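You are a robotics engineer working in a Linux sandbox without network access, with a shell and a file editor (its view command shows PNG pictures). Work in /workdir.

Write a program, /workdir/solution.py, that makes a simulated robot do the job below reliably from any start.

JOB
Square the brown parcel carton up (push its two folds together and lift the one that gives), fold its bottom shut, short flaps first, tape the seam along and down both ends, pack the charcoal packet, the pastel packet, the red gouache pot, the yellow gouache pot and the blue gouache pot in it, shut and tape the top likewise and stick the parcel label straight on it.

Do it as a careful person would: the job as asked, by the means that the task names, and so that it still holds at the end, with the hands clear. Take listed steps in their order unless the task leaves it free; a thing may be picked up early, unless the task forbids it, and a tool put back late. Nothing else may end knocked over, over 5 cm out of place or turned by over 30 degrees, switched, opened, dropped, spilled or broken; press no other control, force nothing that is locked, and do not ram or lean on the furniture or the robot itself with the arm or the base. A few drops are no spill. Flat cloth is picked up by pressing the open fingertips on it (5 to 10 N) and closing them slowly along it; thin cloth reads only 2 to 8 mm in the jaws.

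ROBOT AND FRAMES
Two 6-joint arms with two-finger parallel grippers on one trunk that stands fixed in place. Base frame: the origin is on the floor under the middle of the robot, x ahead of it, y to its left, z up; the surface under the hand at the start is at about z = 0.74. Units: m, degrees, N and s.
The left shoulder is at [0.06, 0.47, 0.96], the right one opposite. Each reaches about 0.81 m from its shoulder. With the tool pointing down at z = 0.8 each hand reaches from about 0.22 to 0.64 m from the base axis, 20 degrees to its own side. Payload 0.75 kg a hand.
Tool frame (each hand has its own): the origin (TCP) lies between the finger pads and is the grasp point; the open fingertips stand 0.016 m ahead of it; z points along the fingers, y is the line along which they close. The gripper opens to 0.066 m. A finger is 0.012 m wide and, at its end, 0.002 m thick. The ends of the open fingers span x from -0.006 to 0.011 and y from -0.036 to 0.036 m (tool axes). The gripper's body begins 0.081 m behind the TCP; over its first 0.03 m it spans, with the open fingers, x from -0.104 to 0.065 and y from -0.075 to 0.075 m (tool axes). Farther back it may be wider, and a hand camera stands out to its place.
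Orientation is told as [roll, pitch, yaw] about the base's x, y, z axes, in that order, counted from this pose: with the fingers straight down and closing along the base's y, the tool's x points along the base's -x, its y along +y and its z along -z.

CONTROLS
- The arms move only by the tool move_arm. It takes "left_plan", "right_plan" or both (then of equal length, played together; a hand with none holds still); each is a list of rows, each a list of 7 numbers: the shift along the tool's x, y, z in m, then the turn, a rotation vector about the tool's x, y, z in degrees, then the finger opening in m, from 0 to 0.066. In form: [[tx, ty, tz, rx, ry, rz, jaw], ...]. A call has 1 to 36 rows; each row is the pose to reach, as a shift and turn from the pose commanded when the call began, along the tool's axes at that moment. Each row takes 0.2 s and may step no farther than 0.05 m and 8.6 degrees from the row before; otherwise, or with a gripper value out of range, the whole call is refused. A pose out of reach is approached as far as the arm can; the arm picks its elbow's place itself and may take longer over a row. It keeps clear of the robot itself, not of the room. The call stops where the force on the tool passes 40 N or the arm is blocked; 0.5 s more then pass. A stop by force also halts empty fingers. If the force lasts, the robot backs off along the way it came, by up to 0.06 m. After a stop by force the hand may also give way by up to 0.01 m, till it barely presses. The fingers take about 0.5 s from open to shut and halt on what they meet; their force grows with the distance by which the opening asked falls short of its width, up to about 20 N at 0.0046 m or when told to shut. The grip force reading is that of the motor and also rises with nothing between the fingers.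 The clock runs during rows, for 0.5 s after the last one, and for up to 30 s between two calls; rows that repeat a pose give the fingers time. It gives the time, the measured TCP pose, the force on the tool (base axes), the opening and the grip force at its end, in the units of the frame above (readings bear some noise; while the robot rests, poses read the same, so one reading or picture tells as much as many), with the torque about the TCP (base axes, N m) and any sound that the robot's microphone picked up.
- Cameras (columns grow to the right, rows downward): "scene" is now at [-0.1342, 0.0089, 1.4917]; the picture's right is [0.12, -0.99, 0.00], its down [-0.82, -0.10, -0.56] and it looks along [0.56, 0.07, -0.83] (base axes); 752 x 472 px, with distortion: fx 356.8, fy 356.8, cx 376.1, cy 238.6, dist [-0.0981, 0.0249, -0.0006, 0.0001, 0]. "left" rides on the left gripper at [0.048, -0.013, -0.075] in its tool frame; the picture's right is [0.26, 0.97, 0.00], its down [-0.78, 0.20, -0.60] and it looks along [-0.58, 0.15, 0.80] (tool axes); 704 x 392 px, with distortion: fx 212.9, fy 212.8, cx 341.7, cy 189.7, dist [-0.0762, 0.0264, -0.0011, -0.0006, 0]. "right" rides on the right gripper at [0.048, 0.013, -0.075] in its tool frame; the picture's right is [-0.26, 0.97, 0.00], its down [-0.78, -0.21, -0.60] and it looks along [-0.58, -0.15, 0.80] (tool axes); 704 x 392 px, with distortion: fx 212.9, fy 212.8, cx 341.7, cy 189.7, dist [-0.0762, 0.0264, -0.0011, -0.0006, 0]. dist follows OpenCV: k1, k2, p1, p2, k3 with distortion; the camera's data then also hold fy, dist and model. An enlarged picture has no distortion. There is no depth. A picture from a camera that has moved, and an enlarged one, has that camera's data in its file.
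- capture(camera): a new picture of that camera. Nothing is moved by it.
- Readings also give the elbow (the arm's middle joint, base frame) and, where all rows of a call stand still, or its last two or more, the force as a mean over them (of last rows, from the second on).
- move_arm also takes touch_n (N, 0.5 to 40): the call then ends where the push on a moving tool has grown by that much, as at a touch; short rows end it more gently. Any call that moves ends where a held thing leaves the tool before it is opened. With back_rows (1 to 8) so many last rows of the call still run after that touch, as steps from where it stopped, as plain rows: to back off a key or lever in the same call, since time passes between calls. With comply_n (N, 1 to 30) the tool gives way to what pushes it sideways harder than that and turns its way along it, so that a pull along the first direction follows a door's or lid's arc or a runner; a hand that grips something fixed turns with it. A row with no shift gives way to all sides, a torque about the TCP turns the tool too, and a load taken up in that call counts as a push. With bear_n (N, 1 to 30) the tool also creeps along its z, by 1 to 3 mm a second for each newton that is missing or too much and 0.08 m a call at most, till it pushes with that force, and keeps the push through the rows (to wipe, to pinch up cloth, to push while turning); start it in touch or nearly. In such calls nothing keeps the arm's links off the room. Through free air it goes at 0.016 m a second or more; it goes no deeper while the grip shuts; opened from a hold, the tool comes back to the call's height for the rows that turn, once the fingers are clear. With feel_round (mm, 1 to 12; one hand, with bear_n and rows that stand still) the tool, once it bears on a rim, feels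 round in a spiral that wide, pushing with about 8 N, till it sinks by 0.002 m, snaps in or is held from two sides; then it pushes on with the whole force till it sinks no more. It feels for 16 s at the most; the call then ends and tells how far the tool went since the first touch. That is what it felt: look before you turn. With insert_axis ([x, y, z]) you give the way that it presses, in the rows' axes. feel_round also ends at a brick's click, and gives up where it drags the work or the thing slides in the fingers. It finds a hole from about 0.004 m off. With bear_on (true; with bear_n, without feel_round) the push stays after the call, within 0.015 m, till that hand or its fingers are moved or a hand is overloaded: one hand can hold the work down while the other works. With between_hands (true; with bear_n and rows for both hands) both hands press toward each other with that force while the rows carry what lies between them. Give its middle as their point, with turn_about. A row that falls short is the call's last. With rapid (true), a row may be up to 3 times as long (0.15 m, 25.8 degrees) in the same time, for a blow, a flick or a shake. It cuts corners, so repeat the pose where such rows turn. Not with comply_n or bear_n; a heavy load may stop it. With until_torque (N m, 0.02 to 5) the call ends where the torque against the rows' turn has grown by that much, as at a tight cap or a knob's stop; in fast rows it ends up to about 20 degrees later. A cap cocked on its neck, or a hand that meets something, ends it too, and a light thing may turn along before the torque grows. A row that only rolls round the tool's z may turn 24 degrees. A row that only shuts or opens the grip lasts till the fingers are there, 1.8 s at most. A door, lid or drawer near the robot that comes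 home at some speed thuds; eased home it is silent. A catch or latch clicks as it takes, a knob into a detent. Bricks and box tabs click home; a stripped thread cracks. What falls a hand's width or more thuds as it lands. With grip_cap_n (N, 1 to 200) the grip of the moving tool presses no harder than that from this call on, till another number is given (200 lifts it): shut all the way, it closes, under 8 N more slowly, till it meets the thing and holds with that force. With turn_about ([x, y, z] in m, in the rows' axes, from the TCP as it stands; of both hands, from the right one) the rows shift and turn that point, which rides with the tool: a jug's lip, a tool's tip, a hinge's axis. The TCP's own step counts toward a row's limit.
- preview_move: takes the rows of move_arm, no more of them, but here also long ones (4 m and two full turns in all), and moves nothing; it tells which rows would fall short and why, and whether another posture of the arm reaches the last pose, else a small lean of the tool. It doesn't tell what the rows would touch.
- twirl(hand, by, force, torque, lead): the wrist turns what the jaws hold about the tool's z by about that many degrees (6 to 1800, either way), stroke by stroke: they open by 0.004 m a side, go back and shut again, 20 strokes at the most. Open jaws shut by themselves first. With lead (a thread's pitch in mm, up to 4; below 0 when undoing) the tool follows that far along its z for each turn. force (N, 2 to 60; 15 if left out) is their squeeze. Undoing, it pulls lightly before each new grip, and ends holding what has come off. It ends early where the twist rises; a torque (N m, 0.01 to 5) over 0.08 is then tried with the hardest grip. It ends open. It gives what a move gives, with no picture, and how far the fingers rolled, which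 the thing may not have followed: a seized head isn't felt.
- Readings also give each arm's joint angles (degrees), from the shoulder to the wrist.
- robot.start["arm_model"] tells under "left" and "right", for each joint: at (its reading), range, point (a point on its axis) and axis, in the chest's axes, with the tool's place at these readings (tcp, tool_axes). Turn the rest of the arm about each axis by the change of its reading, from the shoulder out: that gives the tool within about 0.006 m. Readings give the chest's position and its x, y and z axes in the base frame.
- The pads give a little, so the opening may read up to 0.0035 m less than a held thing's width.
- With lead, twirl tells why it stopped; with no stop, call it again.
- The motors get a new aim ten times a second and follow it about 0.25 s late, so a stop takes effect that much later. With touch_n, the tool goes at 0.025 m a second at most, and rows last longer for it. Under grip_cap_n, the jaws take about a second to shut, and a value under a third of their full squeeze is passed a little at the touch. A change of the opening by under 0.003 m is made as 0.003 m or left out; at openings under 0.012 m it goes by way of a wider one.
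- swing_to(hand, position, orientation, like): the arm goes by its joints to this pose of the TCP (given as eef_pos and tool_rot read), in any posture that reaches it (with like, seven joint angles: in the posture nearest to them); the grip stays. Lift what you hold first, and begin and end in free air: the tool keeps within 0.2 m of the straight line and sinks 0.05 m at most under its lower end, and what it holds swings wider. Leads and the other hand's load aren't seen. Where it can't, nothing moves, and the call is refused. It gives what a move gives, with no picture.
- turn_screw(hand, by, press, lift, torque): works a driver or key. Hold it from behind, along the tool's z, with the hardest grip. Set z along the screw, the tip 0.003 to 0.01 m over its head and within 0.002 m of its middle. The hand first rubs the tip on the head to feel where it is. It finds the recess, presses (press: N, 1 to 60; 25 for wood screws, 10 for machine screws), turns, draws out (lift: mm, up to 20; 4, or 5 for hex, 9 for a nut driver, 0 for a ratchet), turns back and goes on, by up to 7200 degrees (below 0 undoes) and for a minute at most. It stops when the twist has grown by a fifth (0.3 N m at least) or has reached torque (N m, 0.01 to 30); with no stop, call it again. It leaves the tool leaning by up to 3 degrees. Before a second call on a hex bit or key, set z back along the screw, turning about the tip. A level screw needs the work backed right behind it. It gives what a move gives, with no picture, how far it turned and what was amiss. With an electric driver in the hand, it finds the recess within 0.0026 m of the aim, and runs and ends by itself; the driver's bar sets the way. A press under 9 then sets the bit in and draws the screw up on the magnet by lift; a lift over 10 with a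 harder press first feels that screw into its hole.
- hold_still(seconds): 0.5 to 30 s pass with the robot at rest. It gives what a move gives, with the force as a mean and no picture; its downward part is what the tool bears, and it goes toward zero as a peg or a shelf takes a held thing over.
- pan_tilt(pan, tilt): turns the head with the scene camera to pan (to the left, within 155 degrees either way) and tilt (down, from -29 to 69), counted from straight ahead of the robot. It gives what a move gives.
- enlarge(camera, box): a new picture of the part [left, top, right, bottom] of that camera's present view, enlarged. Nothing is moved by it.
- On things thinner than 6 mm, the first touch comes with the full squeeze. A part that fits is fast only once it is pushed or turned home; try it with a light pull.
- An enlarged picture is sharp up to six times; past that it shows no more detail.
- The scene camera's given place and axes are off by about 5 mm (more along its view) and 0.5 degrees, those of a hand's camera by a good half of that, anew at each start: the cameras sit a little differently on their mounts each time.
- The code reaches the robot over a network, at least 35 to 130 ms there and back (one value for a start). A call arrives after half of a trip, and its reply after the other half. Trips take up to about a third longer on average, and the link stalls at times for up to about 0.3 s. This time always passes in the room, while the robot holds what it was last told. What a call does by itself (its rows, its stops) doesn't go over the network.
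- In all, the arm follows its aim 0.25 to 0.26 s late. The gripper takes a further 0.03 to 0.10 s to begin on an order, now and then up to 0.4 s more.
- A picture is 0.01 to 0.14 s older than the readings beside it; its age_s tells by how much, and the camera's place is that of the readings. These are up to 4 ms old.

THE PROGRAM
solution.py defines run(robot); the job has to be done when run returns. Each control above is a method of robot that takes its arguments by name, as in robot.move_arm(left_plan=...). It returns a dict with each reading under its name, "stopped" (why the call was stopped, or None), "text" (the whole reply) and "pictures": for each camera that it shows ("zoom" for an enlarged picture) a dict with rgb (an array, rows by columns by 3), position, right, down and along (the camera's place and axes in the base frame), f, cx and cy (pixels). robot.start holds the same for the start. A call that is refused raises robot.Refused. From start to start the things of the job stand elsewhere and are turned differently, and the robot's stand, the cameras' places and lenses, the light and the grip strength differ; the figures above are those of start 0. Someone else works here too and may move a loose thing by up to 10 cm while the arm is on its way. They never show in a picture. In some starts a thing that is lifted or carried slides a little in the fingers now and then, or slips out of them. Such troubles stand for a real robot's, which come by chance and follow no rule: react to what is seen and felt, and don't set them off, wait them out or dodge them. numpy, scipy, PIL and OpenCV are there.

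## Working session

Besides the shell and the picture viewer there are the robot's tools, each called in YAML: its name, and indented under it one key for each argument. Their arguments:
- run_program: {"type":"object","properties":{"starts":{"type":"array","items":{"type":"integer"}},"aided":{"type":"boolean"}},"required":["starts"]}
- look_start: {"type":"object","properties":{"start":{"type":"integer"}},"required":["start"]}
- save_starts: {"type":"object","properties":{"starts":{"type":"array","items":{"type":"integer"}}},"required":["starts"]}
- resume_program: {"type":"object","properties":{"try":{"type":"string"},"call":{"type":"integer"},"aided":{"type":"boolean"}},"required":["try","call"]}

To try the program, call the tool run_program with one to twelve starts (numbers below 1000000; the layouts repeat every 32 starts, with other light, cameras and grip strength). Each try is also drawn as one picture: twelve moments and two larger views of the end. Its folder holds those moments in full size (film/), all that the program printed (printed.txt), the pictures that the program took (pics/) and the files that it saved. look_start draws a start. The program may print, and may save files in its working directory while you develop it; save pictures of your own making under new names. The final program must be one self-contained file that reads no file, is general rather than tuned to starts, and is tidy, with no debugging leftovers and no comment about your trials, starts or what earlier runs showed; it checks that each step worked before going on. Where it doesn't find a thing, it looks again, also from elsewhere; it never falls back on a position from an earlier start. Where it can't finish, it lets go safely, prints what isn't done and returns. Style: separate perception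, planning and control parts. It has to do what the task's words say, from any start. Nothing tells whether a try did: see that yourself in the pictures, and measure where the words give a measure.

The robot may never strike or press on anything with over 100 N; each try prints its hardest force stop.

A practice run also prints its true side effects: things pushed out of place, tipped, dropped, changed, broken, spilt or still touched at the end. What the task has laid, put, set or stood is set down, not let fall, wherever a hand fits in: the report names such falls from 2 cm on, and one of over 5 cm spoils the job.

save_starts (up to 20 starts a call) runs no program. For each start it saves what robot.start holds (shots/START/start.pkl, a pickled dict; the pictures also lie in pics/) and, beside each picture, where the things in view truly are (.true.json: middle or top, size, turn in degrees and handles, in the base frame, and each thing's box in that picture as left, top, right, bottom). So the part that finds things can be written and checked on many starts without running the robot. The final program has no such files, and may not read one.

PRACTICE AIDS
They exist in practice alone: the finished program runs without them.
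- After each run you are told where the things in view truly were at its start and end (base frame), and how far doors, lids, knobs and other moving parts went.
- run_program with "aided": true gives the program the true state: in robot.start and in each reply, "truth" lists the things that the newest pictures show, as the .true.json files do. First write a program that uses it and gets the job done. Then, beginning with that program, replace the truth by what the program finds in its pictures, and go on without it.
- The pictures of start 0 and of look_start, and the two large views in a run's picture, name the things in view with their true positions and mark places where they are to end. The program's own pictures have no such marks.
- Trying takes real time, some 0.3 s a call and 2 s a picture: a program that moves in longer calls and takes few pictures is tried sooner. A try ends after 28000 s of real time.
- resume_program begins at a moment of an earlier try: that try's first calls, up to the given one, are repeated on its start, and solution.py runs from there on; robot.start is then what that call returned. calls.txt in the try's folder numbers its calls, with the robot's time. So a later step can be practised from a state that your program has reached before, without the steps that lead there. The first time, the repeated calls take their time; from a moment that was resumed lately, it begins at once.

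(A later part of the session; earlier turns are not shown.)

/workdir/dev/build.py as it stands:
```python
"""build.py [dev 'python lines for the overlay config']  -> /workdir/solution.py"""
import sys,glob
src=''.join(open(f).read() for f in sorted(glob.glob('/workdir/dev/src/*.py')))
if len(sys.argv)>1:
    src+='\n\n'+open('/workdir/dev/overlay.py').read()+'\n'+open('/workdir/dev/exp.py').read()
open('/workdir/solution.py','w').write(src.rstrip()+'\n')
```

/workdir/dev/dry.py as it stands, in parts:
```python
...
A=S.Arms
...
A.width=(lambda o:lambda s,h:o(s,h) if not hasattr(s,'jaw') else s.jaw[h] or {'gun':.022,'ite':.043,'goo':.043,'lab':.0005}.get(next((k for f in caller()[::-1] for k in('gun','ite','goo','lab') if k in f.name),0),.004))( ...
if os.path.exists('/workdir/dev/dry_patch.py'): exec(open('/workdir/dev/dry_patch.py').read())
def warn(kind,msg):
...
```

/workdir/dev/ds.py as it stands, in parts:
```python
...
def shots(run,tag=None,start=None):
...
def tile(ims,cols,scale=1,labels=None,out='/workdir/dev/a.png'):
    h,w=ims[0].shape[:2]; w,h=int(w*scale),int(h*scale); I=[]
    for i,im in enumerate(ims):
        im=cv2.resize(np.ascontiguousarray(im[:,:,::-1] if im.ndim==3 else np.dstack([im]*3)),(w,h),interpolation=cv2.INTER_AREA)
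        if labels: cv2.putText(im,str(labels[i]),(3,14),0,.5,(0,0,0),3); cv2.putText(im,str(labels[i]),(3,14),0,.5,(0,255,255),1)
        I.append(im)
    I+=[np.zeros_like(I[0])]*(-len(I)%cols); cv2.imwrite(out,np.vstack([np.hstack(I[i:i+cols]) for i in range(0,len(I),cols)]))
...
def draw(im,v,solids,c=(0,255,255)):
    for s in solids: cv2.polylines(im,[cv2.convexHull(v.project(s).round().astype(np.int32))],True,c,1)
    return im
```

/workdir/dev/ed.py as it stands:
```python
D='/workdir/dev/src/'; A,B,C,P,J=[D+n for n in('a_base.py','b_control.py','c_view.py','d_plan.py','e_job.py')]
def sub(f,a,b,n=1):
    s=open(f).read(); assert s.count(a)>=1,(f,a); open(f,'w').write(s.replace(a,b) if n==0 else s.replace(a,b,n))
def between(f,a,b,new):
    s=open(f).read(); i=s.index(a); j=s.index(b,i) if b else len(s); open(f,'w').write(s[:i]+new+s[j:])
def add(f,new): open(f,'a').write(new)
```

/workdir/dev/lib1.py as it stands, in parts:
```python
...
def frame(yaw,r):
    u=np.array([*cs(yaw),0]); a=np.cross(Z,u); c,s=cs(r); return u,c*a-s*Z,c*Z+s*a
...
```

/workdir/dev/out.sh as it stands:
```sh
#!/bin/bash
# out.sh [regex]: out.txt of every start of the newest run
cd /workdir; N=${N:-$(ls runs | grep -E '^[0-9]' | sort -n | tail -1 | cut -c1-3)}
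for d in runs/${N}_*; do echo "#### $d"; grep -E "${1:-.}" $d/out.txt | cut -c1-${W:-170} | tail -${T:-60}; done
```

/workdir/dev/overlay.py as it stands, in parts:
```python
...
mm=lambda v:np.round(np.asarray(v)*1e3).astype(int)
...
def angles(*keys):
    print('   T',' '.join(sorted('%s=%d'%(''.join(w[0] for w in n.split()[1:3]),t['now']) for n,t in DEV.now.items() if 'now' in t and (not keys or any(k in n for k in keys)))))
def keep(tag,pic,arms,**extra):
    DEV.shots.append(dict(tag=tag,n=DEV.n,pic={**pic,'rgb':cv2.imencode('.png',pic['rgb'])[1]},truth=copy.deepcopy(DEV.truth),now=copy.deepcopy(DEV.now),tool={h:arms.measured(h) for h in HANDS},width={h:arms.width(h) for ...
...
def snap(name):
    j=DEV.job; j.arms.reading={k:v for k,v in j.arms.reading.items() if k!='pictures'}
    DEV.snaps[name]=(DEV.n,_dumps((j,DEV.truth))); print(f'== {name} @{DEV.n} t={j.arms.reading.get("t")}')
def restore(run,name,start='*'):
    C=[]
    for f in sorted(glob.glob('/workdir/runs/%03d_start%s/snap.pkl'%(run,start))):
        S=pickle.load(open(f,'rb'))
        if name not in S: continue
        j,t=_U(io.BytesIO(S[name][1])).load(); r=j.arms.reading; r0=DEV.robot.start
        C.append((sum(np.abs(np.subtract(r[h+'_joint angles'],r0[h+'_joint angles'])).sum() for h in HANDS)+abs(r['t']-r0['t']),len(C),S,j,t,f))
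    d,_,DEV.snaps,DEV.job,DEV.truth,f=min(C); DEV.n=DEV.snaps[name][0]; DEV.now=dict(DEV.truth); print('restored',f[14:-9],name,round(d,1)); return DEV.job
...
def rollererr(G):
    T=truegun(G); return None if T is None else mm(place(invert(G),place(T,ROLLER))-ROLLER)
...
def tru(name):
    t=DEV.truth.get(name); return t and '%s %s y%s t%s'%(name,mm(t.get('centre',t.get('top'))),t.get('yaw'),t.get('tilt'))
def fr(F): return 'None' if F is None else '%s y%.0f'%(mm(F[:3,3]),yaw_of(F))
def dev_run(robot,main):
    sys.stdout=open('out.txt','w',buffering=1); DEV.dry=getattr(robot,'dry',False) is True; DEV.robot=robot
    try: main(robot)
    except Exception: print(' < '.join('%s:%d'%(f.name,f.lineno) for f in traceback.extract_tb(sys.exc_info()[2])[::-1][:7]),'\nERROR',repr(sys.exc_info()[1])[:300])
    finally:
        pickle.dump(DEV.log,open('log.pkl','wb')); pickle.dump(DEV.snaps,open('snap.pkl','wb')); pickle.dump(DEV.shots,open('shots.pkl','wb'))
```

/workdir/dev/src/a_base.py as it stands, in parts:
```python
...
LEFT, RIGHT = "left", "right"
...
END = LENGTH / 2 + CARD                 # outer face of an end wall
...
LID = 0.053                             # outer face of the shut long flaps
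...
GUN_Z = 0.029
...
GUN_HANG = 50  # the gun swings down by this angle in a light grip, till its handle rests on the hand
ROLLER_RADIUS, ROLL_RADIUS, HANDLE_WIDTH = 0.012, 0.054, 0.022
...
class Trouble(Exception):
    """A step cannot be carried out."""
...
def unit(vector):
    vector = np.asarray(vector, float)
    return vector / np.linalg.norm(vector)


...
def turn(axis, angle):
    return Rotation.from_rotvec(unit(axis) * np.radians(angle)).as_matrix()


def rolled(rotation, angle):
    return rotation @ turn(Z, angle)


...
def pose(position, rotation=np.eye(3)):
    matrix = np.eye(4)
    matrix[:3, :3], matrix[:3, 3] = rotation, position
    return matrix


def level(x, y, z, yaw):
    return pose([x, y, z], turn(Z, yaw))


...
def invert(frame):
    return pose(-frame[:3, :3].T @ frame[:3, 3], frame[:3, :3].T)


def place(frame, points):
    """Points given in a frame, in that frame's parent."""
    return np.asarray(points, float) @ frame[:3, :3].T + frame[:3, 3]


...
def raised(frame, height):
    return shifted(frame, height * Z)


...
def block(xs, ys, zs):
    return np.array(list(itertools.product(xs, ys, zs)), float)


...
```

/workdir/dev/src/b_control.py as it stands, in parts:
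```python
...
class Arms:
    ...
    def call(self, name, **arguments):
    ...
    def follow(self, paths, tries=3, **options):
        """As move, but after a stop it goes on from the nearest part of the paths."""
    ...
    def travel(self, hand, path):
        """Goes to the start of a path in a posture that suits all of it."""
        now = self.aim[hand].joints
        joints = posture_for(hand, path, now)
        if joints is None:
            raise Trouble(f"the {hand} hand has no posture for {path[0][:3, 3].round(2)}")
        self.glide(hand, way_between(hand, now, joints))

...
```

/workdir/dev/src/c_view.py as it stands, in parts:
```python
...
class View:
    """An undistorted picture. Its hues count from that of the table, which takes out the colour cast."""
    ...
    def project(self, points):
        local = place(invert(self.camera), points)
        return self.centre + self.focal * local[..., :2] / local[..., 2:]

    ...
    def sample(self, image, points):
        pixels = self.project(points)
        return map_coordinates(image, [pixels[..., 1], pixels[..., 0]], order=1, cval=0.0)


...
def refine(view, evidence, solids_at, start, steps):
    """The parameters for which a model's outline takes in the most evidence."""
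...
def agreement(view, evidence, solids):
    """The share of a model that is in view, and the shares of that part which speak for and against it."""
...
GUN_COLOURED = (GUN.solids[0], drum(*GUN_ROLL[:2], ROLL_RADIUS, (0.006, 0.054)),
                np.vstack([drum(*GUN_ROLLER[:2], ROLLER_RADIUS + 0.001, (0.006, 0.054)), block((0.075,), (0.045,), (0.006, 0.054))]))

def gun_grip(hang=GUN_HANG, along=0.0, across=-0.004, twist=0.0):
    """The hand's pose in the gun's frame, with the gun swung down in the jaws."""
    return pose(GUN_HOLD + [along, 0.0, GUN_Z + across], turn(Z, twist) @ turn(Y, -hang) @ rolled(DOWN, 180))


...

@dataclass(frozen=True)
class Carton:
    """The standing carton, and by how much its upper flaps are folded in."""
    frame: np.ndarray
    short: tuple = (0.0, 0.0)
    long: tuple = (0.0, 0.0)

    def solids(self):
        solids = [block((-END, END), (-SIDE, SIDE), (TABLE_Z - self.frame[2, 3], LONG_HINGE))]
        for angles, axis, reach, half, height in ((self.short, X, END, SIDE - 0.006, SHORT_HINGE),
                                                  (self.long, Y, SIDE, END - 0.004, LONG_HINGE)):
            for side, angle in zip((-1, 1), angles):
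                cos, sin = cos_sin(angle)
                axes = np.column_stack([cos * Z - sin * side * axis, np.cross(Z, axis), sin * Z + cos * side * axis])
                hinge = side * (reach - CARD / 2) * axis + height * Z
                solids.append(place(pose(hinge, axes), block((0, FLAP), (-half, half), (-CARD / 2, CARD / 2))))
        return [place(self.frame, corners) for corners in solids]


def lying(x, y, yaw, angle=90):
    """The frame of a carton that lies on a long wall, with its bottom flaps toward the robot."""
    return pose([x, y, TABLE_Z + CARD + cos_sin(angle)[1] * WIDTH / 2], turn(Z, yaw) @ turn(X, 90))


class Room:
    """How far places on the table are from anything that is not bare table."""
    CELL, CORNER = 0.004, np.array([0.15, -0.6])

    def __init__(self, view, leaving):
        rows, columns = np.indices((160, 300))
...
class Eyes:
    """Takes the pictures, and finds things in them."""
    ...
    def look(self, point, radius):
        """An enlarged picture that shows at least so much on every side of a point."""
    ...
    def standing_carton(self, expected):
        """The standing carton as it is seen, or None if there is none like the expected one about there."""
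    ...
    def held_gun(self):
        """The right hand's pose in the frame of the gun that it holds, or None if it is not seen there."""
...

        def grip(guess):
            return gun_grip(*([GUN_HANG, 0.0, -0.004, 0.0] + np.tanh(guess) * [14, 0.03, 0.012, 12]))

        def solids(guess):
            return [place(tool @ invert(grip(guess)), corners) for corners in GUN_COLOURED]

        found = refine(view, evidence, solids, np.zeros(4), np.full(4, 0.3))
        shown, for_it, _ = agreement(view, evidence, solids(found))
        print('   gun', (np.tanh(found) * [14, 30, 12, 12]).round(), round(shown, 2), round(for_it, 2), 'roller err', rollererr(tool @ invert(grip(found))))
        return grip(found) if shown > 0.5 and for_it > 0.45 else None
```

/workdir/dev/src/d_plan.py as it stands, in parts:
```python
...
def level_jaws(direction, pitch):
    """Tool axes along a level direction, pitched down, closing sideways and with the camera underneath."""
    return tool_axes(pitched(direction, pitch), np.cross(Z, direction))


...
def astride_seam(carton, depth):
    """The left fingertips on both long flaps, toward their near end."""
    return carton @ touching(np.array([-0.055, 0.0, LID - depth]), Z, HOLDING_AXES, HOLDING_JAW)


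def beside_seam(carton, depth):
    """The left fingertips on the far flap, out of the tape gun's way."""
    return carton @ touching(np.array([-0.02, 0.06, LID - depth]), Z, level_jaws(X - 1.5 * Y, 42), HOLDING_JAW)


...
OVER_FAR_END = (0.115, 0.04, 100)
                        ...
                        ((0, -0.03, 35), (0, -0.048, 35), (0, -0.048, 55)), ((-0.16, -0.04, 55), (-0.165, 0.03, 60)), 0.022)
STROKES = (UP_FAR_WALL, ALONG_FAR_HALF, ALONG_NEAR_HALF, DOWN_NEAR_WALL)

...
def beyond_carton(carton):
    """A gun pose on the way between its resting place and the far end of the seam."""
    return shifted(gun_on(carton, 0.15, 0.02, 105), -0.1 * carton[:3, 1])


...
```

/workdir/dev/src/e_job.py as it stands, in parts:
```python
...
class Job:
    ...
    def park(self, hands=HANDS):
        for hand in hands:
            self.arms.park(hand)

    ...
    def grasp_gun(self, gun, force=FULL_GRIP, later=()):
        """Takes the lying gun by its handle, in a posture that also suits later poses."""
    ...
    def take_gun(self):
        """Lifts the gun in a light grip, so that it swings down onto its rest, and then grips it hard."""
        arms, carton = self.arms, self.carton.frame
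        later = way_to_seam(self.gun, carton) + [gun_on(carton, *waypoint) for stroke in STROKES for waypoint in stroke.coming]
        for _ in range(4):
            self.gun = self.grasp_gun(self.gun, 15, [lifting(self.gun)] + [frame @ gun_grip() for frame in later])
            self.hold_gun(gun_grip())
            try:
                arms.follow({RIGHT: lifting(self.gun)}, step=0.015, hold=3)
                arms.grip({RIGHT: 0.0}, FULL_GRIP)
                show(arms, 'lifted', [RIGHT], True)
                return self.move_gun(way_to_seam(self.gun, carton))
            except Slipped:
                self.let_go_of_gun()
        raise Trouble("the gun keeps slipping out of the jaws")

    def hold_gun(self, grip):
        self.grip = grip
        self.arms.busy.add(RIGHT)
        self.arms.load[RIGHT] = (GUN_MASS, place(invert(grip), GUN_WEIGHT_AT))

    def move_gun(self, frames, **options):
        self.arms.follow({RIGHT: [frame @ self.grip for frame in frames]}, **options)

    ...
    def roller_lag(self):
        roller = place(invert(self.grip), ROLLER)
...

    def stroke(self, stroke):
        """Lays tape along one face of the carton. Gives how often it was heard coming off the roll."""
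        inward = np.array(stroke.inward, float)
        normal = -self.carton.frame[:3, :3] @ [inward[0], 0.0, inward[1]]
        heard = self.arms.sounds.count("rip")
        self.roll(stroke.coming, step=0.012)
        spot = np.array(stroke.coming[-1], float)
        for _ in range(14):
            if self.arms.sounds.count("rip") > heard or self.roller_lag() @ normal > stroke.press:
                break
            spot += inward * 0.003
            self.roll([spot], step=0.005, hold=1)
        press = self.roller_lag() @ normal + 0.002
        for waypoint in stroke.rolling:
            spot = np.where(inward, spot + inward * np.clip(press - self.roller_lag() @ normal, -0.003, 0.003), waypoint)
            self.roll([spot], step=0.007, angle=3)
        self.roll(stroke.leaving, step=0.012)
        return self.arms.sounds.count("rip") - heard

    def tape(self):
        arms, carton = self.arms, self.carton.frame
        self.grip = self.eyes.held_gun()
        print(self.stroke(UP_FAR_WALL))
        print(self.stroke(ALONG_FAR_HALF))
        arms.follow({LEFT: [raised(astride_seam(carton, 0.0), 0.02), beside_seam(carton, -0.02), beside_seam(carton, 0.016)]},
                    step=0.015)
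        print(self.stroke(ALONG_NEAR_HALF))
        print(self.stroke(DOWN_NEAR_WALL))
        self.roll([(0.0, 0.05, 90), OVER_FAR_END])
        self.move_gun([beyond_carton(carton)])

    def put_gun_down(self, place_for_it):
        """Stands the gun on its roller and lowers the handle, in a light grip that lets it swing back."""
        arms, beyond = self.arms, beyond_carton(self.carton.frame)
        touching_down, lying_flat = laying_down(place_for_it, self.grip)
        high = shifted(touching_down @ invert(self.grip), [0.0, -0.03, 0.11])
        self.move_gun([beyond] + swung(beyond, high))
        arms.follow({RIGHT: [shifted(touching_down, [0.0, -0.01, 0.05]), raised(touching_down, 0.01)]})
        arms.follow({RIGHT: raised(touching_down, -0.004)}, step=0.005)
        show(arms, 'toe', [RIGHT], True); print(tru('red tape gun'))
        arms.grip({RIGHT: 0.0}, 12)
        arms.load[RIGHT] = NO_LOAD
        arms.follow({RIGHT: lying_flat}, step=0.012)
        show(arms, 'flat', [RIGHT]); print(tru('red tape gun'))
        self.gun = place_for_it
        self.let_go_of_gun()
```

resume_program:
  try: "048_start5"
  call: 131
  aided: true

```text
start 5: the program ran to its end; ended at 493 s after 80 calls; force stops 0; side effects: none; picture: runs/053_start5/film.png
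truly, at the start (base frame, m): charcoal packet middle [0.528, 0.525, 0.76], turned -59.0 degrees; brown parcel carton inside top [0.344, 0.167, 0.828], turned -107.0 degrees; pastel packet middle [0.456, 0.481, 0.759], turned -59.0 degrees; red gouache pot middle [0.338, 0.357, 0.774], turned -59.0 degrees; yellow gouache pot middle [0.291, 0.434, 0.774], turned -59.0 degrees; blue gouache pot middle [0.379, 0.434, 0.774], turned -59.0 degrees; parcel label middle [0.418, -0.401, 0.815], turned -92.0 degrees; brown parcel carton back bottom flap middle [0.248, 0.018, 0.752], turned to 0.0 degrees (shut 90.0, open 0.0); brown parcel carton back wall middle [0.338, -0.009, 0.752], turned to 178.0 degrees (shut 90.0, open 0.0); brown parcel carton back top flap middle [0.428, -0.036, 0.752], turned to 0.0 degrees (shut 90.0, open 0.0); brown parcel carton front bottom flap middle [0.297, 0.181, 0.742], turned to 0.0 degrees (shut 90.0, open 0.0); brown parcel carton left bottom flap middle [0.311, 0.213, 0.749], turned to 0.0 degrees (shut 90.0, open 0.0); brown parcel carton left wall middle [0.397, 0.187, 0.749], turned to 2.0 degrees (shut 90.0, open 0.0); brown parcel carton front top flap middle [0.477, 0.127, 0.742], turned to 0.0 degrees (shut 90.0, open 0.0); brown parcel carton left top flap middle [0.483, 0.161, 0.749], turned to 0.0 degrees (shut 90.0, open 0.0); parcel goods board middle [0.421, 0.46, 0.744], turned -59.0 degrees
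truly, at the end (base frame, m): brown parcel carton middle [0.331, -0.143, 0.876], turned -31.0 degrees; charcoal packet middle [0.528, 0.525, 0.76], turned -59.0 degrees; brown parcel carton inside top [0.376, -0.069, 0.921], turned -31.0 degrees; pastel packet middle [0.456, 0.481, 0.759], turned -59.0 degrees; red gouache pot middle [0.338, 0.357, 0.774], turned -59.0 degrees; yellow gouache pot middle [0.291, 0.434, 0.774], turned -59.0 degrees; blue gouache pot middle [0.379, 0.434, 0.774], turned -59.0 degrees; parcel label middle [0.418, -0.401, 0.815], turned -92.0 degrees; label feeder middle [0.444, -0.402, 0.777], turned -92.0 degrees; red tape gun middle [0.327, -0.281, 0.769], turned 7.0 degrees; brown parcel carton right bottom flap middle [0.44, -0.11, 0.919], turned to 95.0 degrees (shut 90.0, open 0.0); brown parcel carton front bottom flap middle [0.353, -0.106, 0.927], turned to 90.3 degrees (shut 90.0, open 0.0); brown parcel carton right wall middle [0.477, -0.131, 0.876], turned to 92.0 degrees (shut 90.0, open 0.0); parcel goods board middle [0.421, 0.46, 0.744], turned -59.0 degrees; carton leaflet middle [0.724, -0.317, 0.873], turned -88.0 degrees
truly, parts that move: brown parcel carton back bottom flap turns from 90 (shut) to 0 (open) degrees: 0 at the start, 0 to 90.4 on the way, 90.4 at the end; brown parcel carton back wall turns from 90 (shut) to 0 (open) degrees: 178 at the start, 87.9 to 178 on the way, 88 at the end; brown parcel carton back top flap turns from 90 (shut) to 0 (open) degrees: 0 at the start, 0 to 0 on the way, 0 at the end; brown parcel carton front bottom flap turns from 90 (shut) to 0 (open) degrees: 0 at the start, 0 to 90.4 on the way, 90.3 at the end; brown parcel carton left bottom flap turns from 90 (shut) to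 0 (open) degrees: 0 at the start, 0 to 95.3 on the way, 95.3 at the end; brown parcel carton left wall turns from 90 (shut) to 0 (open) degrees: 2 at the start, 2 to 92.1 on the way, 92 at the end; brown parcel carton front top flap turns from 90 (shut) to 0 (open) degrees: 0 at the start, 0 to 2.1 on the way, 0.8 at the end; brown parcel carton left top flap turns from 90 (shut) to 0 (open) degrees: 0 at the start, 0 to 0 on the way, 0 at the end
```

```bash
cd /workdir; T=90 dev/out.sh
```

```text
#### runs/053_start5
restored 048_start5 long 0.0
   seen [380 -68] [-31.  95.  94.  90.  90.] 0.79 0.93 | true in [373 -70 921] y-32.0
[140] lifted r p[ 288 -317  954] e[1 2 1] w22 q[  34  -12  124    0   68 -155]
== gun @141 t=383.2
   gun [-1. -6.  1. -4.] 0.91 0.82 roller err [ -3 -11   2]
143 140 -36 117 > 133 6 -34 121 e -1 -6 b 372 -71 -32 
144 137 -36 117 > 133 6 -34 120 e 2 -6 b 372 -71 -32 
145 134 -36 117 > 134 3 -37 120 e 5 -8 b 372 -71 -32 
146 131 -36 117 > 134 4 -38 119 e 7 -8 b 372 -71 -32 
147 128 -36 117 > 132 4 -38 120 e 10 -10 b 372 -71 -32 
148 125 -36 117 > 133 2 -40 118 e 11 -9 b 372 -71 -32 
149 122 -36 117 > 134 2 -41 117 e 12 -8 b 372 -71 -32 
150 119 -36 117 > 133 3 -43 116 e 13 -10 b 372 -71 -32 rip
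151 117 -25 117 > 134 3 -39 115 e 11 -12 b 372 -71 -32 rip
152 114 -5 115 > 133 0 -20 112 e 12 -13 b 372 -71 -32 
153 111 35 110 > 106 8 36 113 e 2 -4 b 372 -71 -32 rip
154 115 40 100 > 106 8 42 104 e 0 -3 b 372 -71 -32 
3
155 103 20 100 > 97 7 21 103 e 0 -2 b 372 -71 -32 
156 103 17 100 > 95 8 17 103 e 1 -4 b 372 -71 -32 
157 103 14 100 > 96 6 15 103 e 0 -3 b 372 -71 -32 
158 103 11 100 > 96 6 11 103 e 0 -4 b 372 -71 -32 
159 103 8 100 > 95 6 11 103 e -1 -1 b 372 -71 -32 
160 103 5 100 > 93 7 11 104 e -2 2 b 372 -71 -32 
161 103 2 100 > 90 8 11 104 e -3 5 b 372 -71 -32 
162 103 -1 100 > 89 7 11 104 e -3 7 b 372 -71 -32 rip
163 70 -3 100 > 56 5 11 105 e -3 8 b 372 -71 -32 rip
164 12 -4 97 > -1 3 10 102 e -2 9 b 372 -71 -32 rip, rip
165 15 25 97 > 3 -1 29 102 e 0 -1 b 372 -71 -32 
4
167 20 20 95 > 8 -2 21 100 e -1 -4 b 372 -68 -32 
168 20 17 95 > 7 -2 21 100 e -2 -1 b 372 -68 -32 
169 20 14 95 > 7 -2 16 100 e -2 -3 b 372 -68 -32 
170 20 11 95 > 9 -1 12 99 e -2 -3 b 372 -68 -32 
171 20 8 95 > 7 -2 11 100 e -2 -2 b 372 -68 -32 
172 20 5 95 > 8 0 10 100 e -3 1 b 372 -68 -32 
173 20 2 95 > 6 -1 11 100 e -4 4 b 372 -68 -32 
174 20 -1 95 > 6 2 10 100 e -5 7 b 372 -68 -32 rip
175 -20 -3 92 > -32 -1 11 97 e -1 9 b 372 -68 -32 rip
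176 -70 -2 88 > -83 -1 12 93 e -1 10 b 372 -68 -32 rip, rip
177 -118 -1 85 > -133 -5 3 90 e -4 1 b 372 -68 -32 rip
178 -135 25 80 > -147 -8 27 85 e -1 -1 b 372 -68 -32 
5
179 -146 -10 35 > -156 -7 -24 40 e -1 -5 b 372 -68 -32 
180 -143 -10 35 > -152 -9 -23 40 e -1 -6 b 372 -68 -32 
181 -140 -10 35 > -150 -7 -24 40 e -1 -5 b 372 -68 -32 
182 -137 -10 35 > -146 -8 -25 40 e -1 -6 b 372 -68 -32 
183 -134 -10 35 > -144 -7 -24 40 e -1 -5 b 372 -68 -32 
184 -131 -10 35 > -142 -8 -24 40 e -2 -5 b 372 -68 -32 
185 -128 -10 35 > -139 -9 -24 40 e -2 -5 b 372 -68 -32 
186 -125 -10 35 > -139 -7 -25 41 e -4 -5 b 372 -68 -32 
187 -122 -10 35 > -138 -8 -26 41 e -7 -7 b 372 -68 -32 
188 -119 -10 35 > -138 -7 -27 42 e -9 -7 b 372 -68 -32 
189 -116 -10 35 > -138 -7 -29 42 e -9 -7 b 372 -68 -32 
190 -113 -10 35 > -137 -7 -32 44 e -9 -8 b 372 -68 -32 
191 -110 -10 35 > -137 -5 -33 44 e -10 -8 b 372 -68 -32 
192 -107 -10 35 > -137 -5 -35 45 e -11 -8 b 372 -68 -32 
193 -104 -10 35 > -138 -4 -38 47 e -12 -8 b 372 -68 -32 
194 -102 -30 35 > -137 -8 -58 47 e -13 -8 b 373 -68 -32 rip
195 -101 -48 35 > -138 -6 -70 47 e -13 -3 b 373 -68 -32 snap
196 -101 -48 55 > -155 0 -55 68 e -21 3 b 376 -69 -31 
197 -165 30 60 > -196 -2 19 70 e 0 -3 b 376 -69 -31 
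1
198 115 40 100 > 102 -2 43 104 e 0 0 b 376 -69 -31 
== taped @199 t=465.9
   gun [-1. -9.  1. -4.] 0.91 0.81 roller err [ -2 -15   2]
[203] toe r p[ 287 -304  878] e[ 0 -1  0] w22 q[  43   -8  138  -15   42 -131]
red tape gun [ 336 -283  852] y3.0 t36
[205] flat r p[ 282 -305  762] e[ 1 -1  2] w22
red tape gun [ 327 -281  769] y7.0 t0
== down @207 t=485.4
red tape gun [ 327 -281  769] y7.0 t0 [ 424 -254  740] y-1
   seen [381 -69] [-30.  95.  95.  91.  91.] 1.0 0.92 | true in [376 -69 921] y-31.0
   T fb=90 rb=95 rw=92
== clear @211 t=492.9
```

```bash
cd /workdir/dev; python3 - <<'E'
from ds import *
s=shots(53,'standing')[-1]; g=shots(53,'held')[0]
v=View(g['pic'],g['mount'],g['hue']); im=g['pic']['rgb'].copy(); draw(im,v,[place(g['tool'][RIGHT]@invert(gun_grip()),c) for c in GUN_COLOURED])
v=View(s['pic'],s['mount'],s['hue']); C=level(.379,-.069,.876,-31); a=s['pic']['rgb'].copy()
for h in range(0,101,20):
    p=v.project(place(C,[-END,.04,LID-h/1e3])).astype(int); cv2.circle(a,tuple(p.tolist()),1,(0,255,255),-1)
tile([a,im],2,.9)
E
```

```text
(no output)
```

View /workdir/dev/a.png

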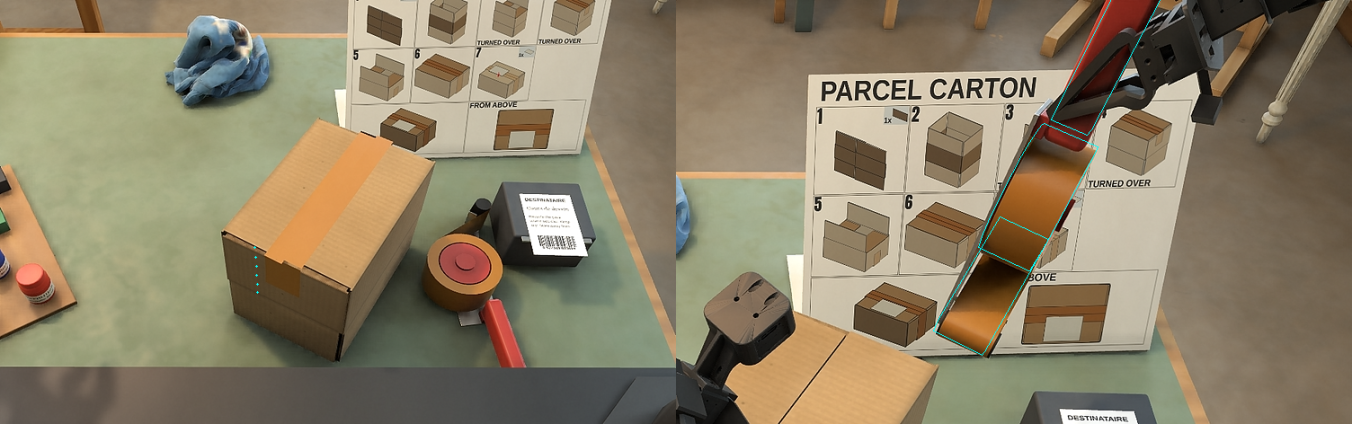

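```bash
cd /workdir/dev; python3 - <<'E'
from ds import *
s=shots(53,'standing')[-1]; t=shots(52,'standing')[-1]
tile([x['pic']['rgb'][230:370,230:420] for x in(s,t)],2,3)
E
```

```text
(no output)
```

View /workdir/dev/a.png

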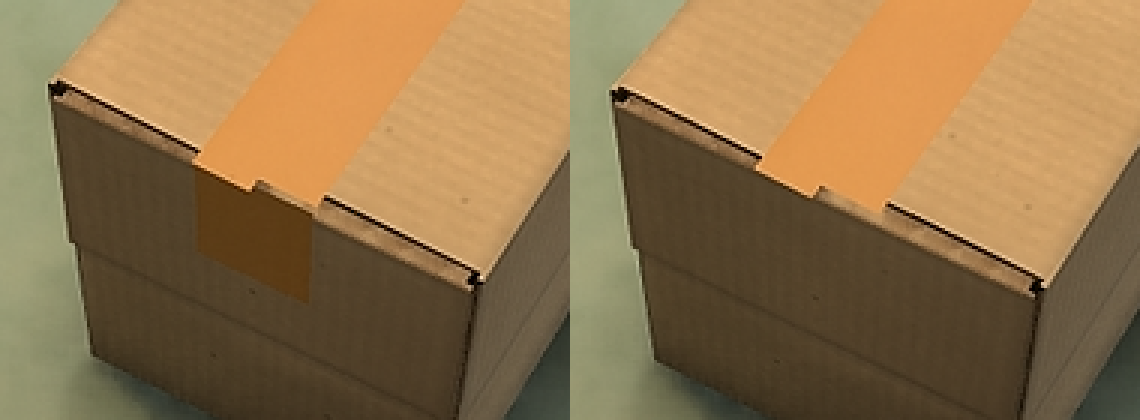

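```bash
cd /workdir/dev; python3 - <<'E'
from ed import *
between(C,"        def grip(guess):",None,'''        def solids(guess):
            return [place(tool @ invert(gun_grip(*guess)), corners) for corners in GUN_COLOURED]

        found = refine(view, evidence, solids, [GUN_HANG, 0.0], [5, 0.008])
        shown, for_it, _ = agreement(view, evidence, solids(found))
        print('   gun', found[0].round(), mm(found[1]), round(shown, 2), round(for_it, 2), 'roller err', rollererr(tool @ invert(gun_grip(*found))))
        plausible = abs(found[0] - GUN_HANG) < 16 and abs(found[1]) < 0.03
        return gun_grip(*found) if plausible and shown > 0.5 and for_it > 0.4 else None

    def bare_spots(self, carton, spots):
        """Those of the places on the seam's line that are in view and look like the card beside them."""
        view = self.look(place(carton, LID * Z), 0.17)
        patch = block((-0.003, 0, 0.003), (-0.008, 0, 0.008), (0,))

        def colour(spot):
            points = place(carton, spot + patch)
            seen = view.sample(view.seen.astype(np.float32), points).min() > 0.5
            return np.median([view.sample(hue, points) for hue in (view.red, view.yellow)], axis=1) if seen else None

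        bare = []
        for spot in spots:
            on, *beside = (colour(np.add(spot, across * Y)) for across in (0.0, -0.046, 0.046))
            contrasts = [np.linalg.norm(on - card) for card in beside if card is not None and on is not None]
            print('%.2f' % min(contrasts, default=9), end=' ')
            if min(contrasts, default=np.inf) < 0.05:
                bare.append(spot)
        print()
        return bare
''')
sub(C,'''def gun_grip(hang=GUN_HANG, along=0.0, across=-0.004, twist=0.0):''','''def gun_grip(hang=GUN_HANG, along=0.0):''')
sub(C,'''[along, 0.0, GUN_Z + across], turn(Z, twist) @ turn(Y, -hang)''','''[along, 0.0, GUN_Z - 0.004], turn(Y, -hang)''')
between(P,'@dataclass(frozen=True)\nclass Stroke','STROKES = ','''@dataclass(frozen=True)
class Stroke:
    """The roller comes by some waypoints, is pressed on at the first of the next, rolls along those and leaves.

    Pressing changes a waypoint as given per metre; on the walls that makes up for the gun twisting in the jaws.
    """
    coming: tuple
    rolling: tuple
    leaving: tuple
    pressing: tuple
    most_lag: float
    shows_at: tuple = ()


ON_WALL = END - 0.001 + ROLLER_RADIUS
UP_FAR_WALL = Stroke(((0.165, 0.035, 105), (0.168, -0.04, 117)),
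                     ((ON_WALL, -0.04, 117), (ON_WALL, -0.02, 117), (ON_WALL, 0.0, 115), (ON_WALL, 0.03, 110)),
                     (OVER_FAR_END,), (-1, 0.35, 220), 0.018)
ALONG_FAR_HALF = Stroke(((0.105, 0.04, 100),),
                        ((0.105, ROLLER_RADIUS, 100), (0.07, ROLLER_RADIUS, 100), (0.012, ROLLER_RADIUS, 97)),
                        ((0.012, 0.03, 97),), (0, -1, 0), 0.012, tuple((x, 0, LID) for x in (0.105, 0.075, 0.045, 0.015)))
ALONG_NEAR_HALF = Stroke(((0.015, 0.03, 95),),
                         tuple((x, ROLLER_RADIUS, 93 + 60 * x) for x in (0.015, -0.025, -0.07, -0.12)),
                         ((-0.135, 0.03, 80),), (0, -1, 0), 0.012, tuple((-x, 0, LID) for x in (0.105, 0.075, 0.045, 0.015)))
DOWN_NEAR_WALL = Stroke(((-0.165, 0.025, 55), (-0.168, -0.018, 34)),
                        ((-ON_WALL, -0.018, 33), (-ON_WALL, -0.035, 33), (-ON_WALL, -0.052, 33)),
                        ((-0.131, -0.05, 56), (-0.165, -0.04, 60), (-0.165, 0.035, 60)),
                        (1, 0.4, -230), 0.018, ((-END, 0, LID - 0.02), (-END, 0, LID - 0.04)))
''')
between(J,'    def stroke(self','    def put_gun_down','''    def stroke(self, stroke, shift):
        """Lays tape along one face, pressing till it is heard to come off the roll. False if it never is."""
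        sounds, pressing = self.arms.sounds, np.array(stroke.pressing, float)
        normal = unit(self.carton.frame[:3, :3] @ (pressing[0] * -X if pressing[0] else Z))
        heard = sounds.count("rip")
        rolling = np.array(stroke.rolling)
        rolling[[0, -1], :2] += shift * np.outer([-1, 1], unit(rolling[-1, :2] - rolling[0, :2]))
        depth = -0.012
        self.roll([*stroke.coming, rolling[0] + depth * pressing], step=0.012)
        while depth < 0.045 and sounds.count("rip") == heard and self.roller_lag() @ normal < stroke.most_lag:
            depth += np.clip(0.4 * (0.7 * stroke.most_lag - self.roller_lag() @ normal), 0.003, 0.006)
            self.roll([rolling[0] + depth * pressing], step=0.005, hold=1)
        lag = self.roller_lag() @ normal + 0.003
        for waypoint in rolling:
            depth += np.clip(lag - self.roller_lag() @ normal, 0.0, 0.003)
            self.roll([waypoint + depth * pressing], step=0.007, angle=3)
            laid = sounds.count("rip") > heard if waypoint[1] < 0.02 else laid
        self.roll(stroke.leaving, step=0.012)
        return laid

    def tape(self):
        """Tapes the seam that the left hand holds shut, and goes again over what has stayed bare."""
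        arms, carton = self.arms, self.carton.frame
        strokes, astride = STROKES, True
        for shift in (0.0, 0.01, -0.008, 0.015):
            self.hold_gun(self.eyes.held_gun() or self.grip)
            silent = []
            for stroke in strokes:
                if stroke is ALONG_NEAR_HALF and astride:
                    if ALONG_FAR_HALF in silent:
                        silent += STROKES[2:]
                        break
                    arms.follow({LEFT: [astride_seam(carton, -0.02), beside_seam(carton, -0.02), beside_seam(carton, 0.016)]},
                                step=0.015)
                    astride = False
                self.roll([(stroke.coming[0][0], 0.045, stroke.coming[0][2])])
                if not self.stroke(stroke, shift):
                    silent.append(stroke)
            self.roll([(0.0, 0.05, 90)] * (stroke is DOWN_NEAR_WALL) + [OVER_FAR_END])
            self.move_gun([beyond_carton(carton)])
            bare = self.eyes.bare_spots(carton, [spot for stroke in STROKES for spot in stroke.shows_at])
            strokes = [stroke for stroke in STROKES if stroke in silent or set(stroke.shows_at) & set(bare)]
            print('todo', [STROKES.index(s) for s in strokes])
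            if not strokes:
                return
        raise Trouble("the tape does not take")

''')
sub(J,"self.hold_gun(self.eyes.held_gun() or self.grip)","grip = self.eyes.held_gun()\n            self.hold_gun(self.grip if grip is None else grip)")
sub(J,"self.grasp_gun(self.gun, 15,","self.grasp_gun(self.gun, 13,")
open('dry_patch.py','w').write('''S.Eyes.bare_spots=lambda *a:[]
_roll=S.Job.roll
def roll(J,w,**k):
    _roll(J,w,**k)
    if np.linalg.norm(J.roller_lag())>.009: J.arms.sounds.append('rip')
S.Job.roll=roll
''')
open('exp.py','w').write('''def farwall(J):
    C=J.carton.frame; T=C@pose([.235,0,LID+.02],level_jaws(-X,30)); J.arms.travel(RIGHT,[T]); keep('farwall',J.arms.call('capture',camera='right')['pictures']['right'],J.arms); J.park([RIGHT])
def main(robot):
    J=restore(48,'long'); A=J.arms
    J.park([RIGHT]); J.carton=J.eyes.standing_carton(J.carton)
    J.take_gun(); snap('gun')
    J.tape(); snap('taped'); J.eyes.held_gun()
    J.put_gun_down(J.gun); snap('down'); print(tru('red tape gun'),fr(J.gun_home))
    A.follow({LEFT:beside_seam(J.carton.frame,-.06)}); A.busy.clear(); J.park(); J.carton=J.eyes.standing_carton(J.carton); angles(); snap('clear')
    C=J.carton.frame; T=C@pose([.2,-.03,LID+.03],rolled(level_jaws(-X,60),180)); J.arms.travel(RIGHT,[T]); keep('farwall',J.arms.call('capture',camera='right')['pictures']['right'],J.arms); J.park([RIGHT])
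def run(robot): dev_run(robot,main)
''')
E
cd ..; python3 dev/build.py dev && python3 dev/dry.py
```

```text
   ! right over deck z 0.844 in grasp_gun:1359 arms.follow({RIGHT: [raised(gun_hold(gun), 0.05), gun_hold(g
   ! right over deck z 0.844 in grip:439 self.move({}, jaws=jaws, hold=3 if force is None else 7, **o
   ! right over deck z 0.844 in take_gun:1515 arms.follow({RIGHT: lifting(self.gun)}, step=0.015, hold=3)
   ! right glides 14 mm from carton in take_gun:1518 return self.move_gun(way_to_seam(self.gun, carton))
== gun @141 t=349.5
   ! right q3min 49 in tape:1575 self.roll([(stroke.coming[0][0], 0.045, stroke.coming[0][2])
   ! right q3min 49 in tape:1576 if not self.stroke(stroke, shift):
   ! right glides 18 mm from carton in tape:1578 self.roll([(0.0, 0.05, 90)] * (stroke is DOWN_NEAR_WALL) + [
   ! right glides 16 mm from carton in tape:1579 self.move_gun([beyond_carton(carton)])
== taped @195 t=349.5
   ! right glides 15 mm from carton in put_gun_down:1592 self.move_gun([beyond] + swung(beyond, high))
   ! right over deck z 0.840 in put_gun_down:1598 arms.follow({RIGHT: lying_flat}, step=0.012)
   ! right over deck z 0.840 in let_go_of_gun:1369 self.arms.follow({RIGHT: raised(self.arms.wanted(RIGHT), 0.1
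== down @203 t=349.5
== clear @207 t=349.5
   ! right q3min 19 in main:1702 C=J.carton.frame; T=C@pose([.2,-.03,LID+.03],rolled(level_ja
 t 145
```

```bash
cd /workdir/dev; python3 - <<'E'
from ed import *
add('overlay.py','''def farwall(J):
    C=J.carton.frame; T=C@pose([.17,-.02,LID+.03],level_jaws(-X,88)); J.arms.travel(RIGHT,[raised(T,.04),T]); J.arms.follow({RIGHT:T})
    keep('farwall',J.arms.call('capture',camera='right')['pictures']['right'],J.arms); J.arms.follow({RIGHT:raised(T,.04)}); J.park([RIGHT])
''')
open('exp.py','w').write('''def main(robot):
    J=restore(48,'long'); A=J.arms
    J.park([RIGHT]); J.carton=J.eyes.standing_carton(J.carton)
    J.take_gun(); snap('gun')
    J.tape(); snap('taped'); J.eyes.held_gun()
    J.put_gun_down(J.gun); snap('down'); print(tru('red tape gun'),fr(J.gun_home))
    A.follow({LEFT:beside_seam(J.carton.frame,-.06)}); A.busy.clear(); J.park(); J.carton=J.eyes.standing_carton(J.carton); angles()
    farwall(J); snap('clear')
def run(robot): dev_run(robot,main)
''')
E
cd ..; python3 dev/build.py dev && python3 dev/dry.py 'farw|ERR|main'
```

```text
   ! right q3min 46 in farwall:1693 C=J.carton.frame; T=C@pose([.17,-.02,LID+.03],level_jaws(-X,
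   ! right q3min 46 in farwall:1694 keep('farwall',J.arms.call('capture',camera='right')['pictur
 t 138
```

resume_program:
  try: "048_start5"
  call: 131
  aided: true

```text
start 5: the program ran to its end; ended at 509 s after 94 calls; force stops 0; side effects: none; picture: runs/054_start5/film.png
truly, at the start (base frame, m): charcoal packet middle [0.528, 0.525, 0.76], turned -59.0 degrees; brown parcel carton inside top [0.344, 0.167, 0.828], turned -107.0 degrees; pastel packet middle [0.456, 0.481, 0.759], turned -59.0 degrees; red gouache pot middle [0.338, 0.357, 0.774], turned -59.0 degrees; yellow gouache pot middle [0.291, 0.434, 0.774], turned -59.0 degrees; blue gouache pot middle [0.379, 0.434, 0.774], turned -59.0 degrees; parcel label middle [0.418, -0.401, 0.815], turned -92.0 degrees; brown parcel carton back bottom flap middle [0.248, 0.018, 0.752], turned to 0.0 degrees (shut 90.0, open 0.0); brown parcel carton back wall middle [0.338, -0.009, 0.752], turned to 178.0 degrees (shut 90.0, open 0.0); brown parcel carton back top flap middle [0.428, -0.036, 0.752], turned to 0.0 degrees (shut 90.0, open 0.0); brown parcel carton front bottom flap middle [0.297, 0.181, 0.742], turned to 0.0 degrees (shut 90.0, open 0.0); brown parcel carton left bottom flap middle [0.311, 0.213, 0.749], turned to 0.0 degrees (shut 90.0, open 0.0); brown parcel carton left wall middle [0.397, 0.187, 0.749], turned to 2.0 degrees (shut 90.0, open 0.0); brown parcel carton front top flap middle [0.477, 0.127, 0.742], turned to 0.0 degrees (shut 90.0, open 0.0); brown parcel carton left top flap middle [0.483, 0.161, 0.749], turned to 0.0 degrees (shut 90.0, open 0.0); parcel goods board middle [0.421, 0.46, 0.744], turned -59.0 degrees
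truly, at the end (base frame, m): brown parcel carton middle [0.329, -0.142, 0.876], turned -32.0 degrees; charcoal packet middle [0.528, 0.525, 0.76], turned -59.0 degrees; brown parcel carton inside top [0.375, -0.068, 0.921], turned -32.0 degrees; pastel packet middle [0.456, 0.481, 0.759], turned -59.0 degrees; red gouache pot middle [0.338, 0.357, 0.774], turned -59.0 degrees; yellow gouache pot middle [0.291, 0.434, 0.774], turned -59.0 degrees; blue gouache pot middle [0.379, 0.434, 0.774], turned -59.0 degrees; parcel label middle [0.418, -0.401, 0.815], turned -92.0 degrees; label feeder middle [0.444, -0.402, 0.777], turned -92.0 degrees; red tape gun middle [0.326, -0.279, 0.769], turned 8.0 degrees; brown parcel carton front bottom flap middle [0.352, -0.105, 0.927], turned to 90.2 degrees (shut 90.0, open 0.0); brown parcel carton right bottom flap middle [0.439, -0.109, 0.919], turned to 95.0 degrees (shut 90.0, open 0.0); brown parcel carton right wall middle [0.476, -0.13, 0.876], turned to 92.0 degrees (shut 90.0, open 0.0); brown parcel carton front top flap middle [0.33, -0.142, 0.783], turned to 0.7 degrees (shut 90.0, open 0.0); parcel goods board middle [0.421, 0.46, 0.744], turned -59.0 degrees
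truly, parts that move: brown parcel carton back bottom flap turns from 90 (shut) to 0 (open) degrees: 0 at the start, 0 to 90.4 on the way, 90.4 at the end; brown parcel carton back wall turns from 90 (shut) to 0 (open) degrees: 178 at the start, 87.9 to 178 on the way, 88 at the end; brown parcel carton back top flap turns from 90 (shut) to 0 (open) degrees: 0 at the start, 0 to 0 on the way, 0 at the end; brown parcel carton front bottom flap turns from 90 (shut) to 0 (open) degrees: 0 at the start, 0 to 90.3 on the way, 90.2 at the end; brown parcel carton left bottom flap turns from 90 (shut) to 0 (open) degrees: 0 at the start, 0 to 95.3 on the way, 95.3 at the end; brown parcel carton left wall turns from 90 (shut) to 0 (open) degrees: 2 at the start, 2 to 92.1 on the way, 92 at the end; brown parcel carton front top flap turns from 90 (shut) to 0 (open) degrees: 0 at the start, 0 to 2.1 on the way, 0.7 at the end; brown parcel carton left top flap turns from 90 (shut) to 0 (open) degrees: 0 at the start, 0 to 0 on the way, 0 at the end
```

```bash
cd /workdir; T=90 dev/out.sh | sed 's/ b 372 -7. -32//'
```

```text
#### runs/054_start5
restored 048_start5 long 0.0
   seen [381 -67] [-31.  95.  95.  91.  91.] 0.79 0.93 | true in [373 -70 921] y-32.0
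[140] lifted r p[ 287 -317  954] e[1 1 1] w22 q[  34  -12  124    0   68 -154]
== gun @141 t=383.3
   gun 50.0 0 0.9 0.82 roller err [6 3 2]
143 165 45 105 > 168 9 39 105 e -2 0 
144 147 -44 114 > 152 11 -53 114 e 0 -3 
145 142 -42 115 > 144 9 -50 115 e -2 -2 
146 136 -40 116 > 141 12 -49 115 e 0 -2 
147 131 -39 117 > 134 10 -46 117 e 0 -1 
148 126 -37 118 > 132 9 -45 118 e 3 -2 
149 122 -36 119 > 132 9 -44 118 e 7 -2 
150 119 -34 120 > 132 9 -44 118 e 9 -3 
151 116 -33 121 > 134 8 -46 117 e 11 -3 
152 113 -32 121 > 133 10 -45 117 e 14 -4 
153 110 -31 122 > 133 8 -46 117 e 14 -3 rip
154 107 -30 123 > 134 7 -48 116 e 13 -4 
155 104 -9 123 > 133 6 -38 116 e 13 -11 
156 101 12 122 > 134 9 -16 114 e 14 -8 rip
157 99 43 118 > 105 10 30 117 e 3 -3 
158 115 40 100 > 120 6 30 100 e -1 -3 
159 105 45 100 > 109 4 34 100 e -1 -4 
160 105 24 100 > 111 8 16 99 e 2 0 
161 105 21 100 > 114 9 15 98 e 2 3 
162 105 18 100 > 108 9 12 100 e 0 0 rip
163 105 15 100 > 106 8 12 100 e -2 3 
164 70 15 100 > 73 8 11 100 e -1 3 rip
165 12 15 97 > 16 6 11 97 e 0 3 
166 12 30 97 > 15 5 22 97 e -1 -1 
168 15 45 95 > 20 0 36 95 e 0 -2 b 373 -67 -32 
169 15 24 93 > 20 -2 14 94 e 0 -4 b 373 -67 -32 
170 15 19 93 > 18 0 12 94 e -1 -1 b 373 -67 -32 
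171 15 15 93 > 18 -2 12 94 e -2 2 b 373 -67 -32 
172 15 12 93 > 18 1 11 94 e -3 5 b 373 -67 -32 
173 15 9 93 > 16 2 12 94 e -3 8 b 373 -67 -32 snap, rip
174 15 6 93 > 17 1 11 94 e -3 11 b 373 -67 -32 
175 -25 6 91 > -20 -1 11 92 e 1 11 b 373 -67 -32 rip
176 -70 6 88 > -64 0 11 89 e 0 11 b 373 -67 -32 rip
177 -120 6 85 > -112 0 11 86 e 1 11 b 373 -67 -32 rip
178 -135 30 80 > -130 -8 24 80 e -2 -1 b 373 -67 -32 
179 -165 45 55 > -159 -9 39 56 e -4 -3 b 373 -67 -32 
180 -147 -23 35 > -139 -7 -28 36 e -2 -4 b 373 -67 -32 
181 -143 -21 34 > -137 -6 -28 36 e -3 -5 b 373 -67 -32 
182 -139 -20 33 > -138 -8 -31 37 e -5 -6 b 373 -67 -32 
183 -136 -18 33 > -137 -6 -30 36 e -7 -7 b 373 -67 -32 
184 -133 -17 32 > -138 -5 -34 37 e -6 -6 b 373 -67 -32 
185 -130 -16 31 > -137 -6 -34 37 e -8 -7 b 373 -67 -32 
186 -127 -15 31 > -136 -5 -36 38 e -7 -6 b 373 -67 -32 
187 -124 -14 30 > -137 -5 -37 39 e -10 -7 b 373 -67 -32 rip
188 -121 -12 29 > -137 -6 -35 37 e -11 -7 b 375 -68 -32 
189 -119 -28 29 > -138 -5 -53 38 e -13 -7 b 375 -68 -32 rip
190 -118 -45 29 > -140 -6 -71 38 e -13 -8 b 375 -68 -32 
191 -165 35 60 > -180 -4 23 66 e -1 -1 b 375 -68 -32 
192 115 40 100 > 115 1 30 100 e 0 -1 b 375 -68 -32 snap
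0.13 0.15 0.01 0.10 0.24 0.15 0.29 0.15 0.50 0.47 
todo [1]
   gun 49.0 -7 0.91 0.82 roller err [ 3 -3  0]
196 105 45 100 > 105 4 42 101 e -2 -1 b 375 -68 -32 
197 115 24 100 > 118 7 22 100 e 1 0 b 375 -68 -32 
198 115 20 100 > 119 7 18 100 e 2 0 b 375 -68 -32 
199 115 17 100 > 119 8 13 100 e 1 -2 b 375 -68 -32 
200 115 13 100 > 117 8 11 100 e 0 0 b 375 -68 -32 
201 115 10 100 > 113 8 10 101 e -3 2 b 375 -68 -32 rip
202 115 7 100 > 112 7 10 101 e -4 5 b 375 -68 -32 
203 70 7 100 > 71 6 10 101 e 0 5 b 375 -68 -32 rip
204 2 7 97 > 2 2 11 98 e -1 5 b 375 -68 -32 rip, rip
205 12 30 97 > 16 2 26 97 e 1 -2 b 375 -68 -32 
206 115 40 100 > 116 5 36 101 e 1 -2 b 375 -68 -32 snap
0.12 0.15 0.16 0.15 0.25 0.15 0.29 0.16 0.50 0.47 
todo []
== taped @208 t=472.7
   gun 49.0 -6 0.9 0.82 roller err [ 4 -2  0]
[212] toe r p[ 286 -303  876] e[ 0  1 -1] w22 q[  42   -8  139  -11   40 -138]
red tape gun [ 335 -278  850] y7.0 t36
[214] flat r p[ 282 -303  761] e[1 1 2] w22
red tape gun [ 326 -279  769] y8.0 t0
== down @216 t=491.9
red tape gun [ 326 -279  769] y8.0 t0 [ 424 -254  740] y-1
   seen [381 -68] [-30.  95.  95.  91.  91.] 1.0 0.92 | true in [375 -68 921] y-32.0
   T fb=90 rb=95 rw=92
== clear @225 t=509.0
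```

```bash
cd /workdir/dev; python3 - <<'E'
from ds import *
tile([shots(54,'farwall')[-1]['pic']['rgb'],cv2.resize(shots(54,'bare')[0]['pic']['rgb'],(704,392))],2,.8)
E
```

```text
(no output)
```

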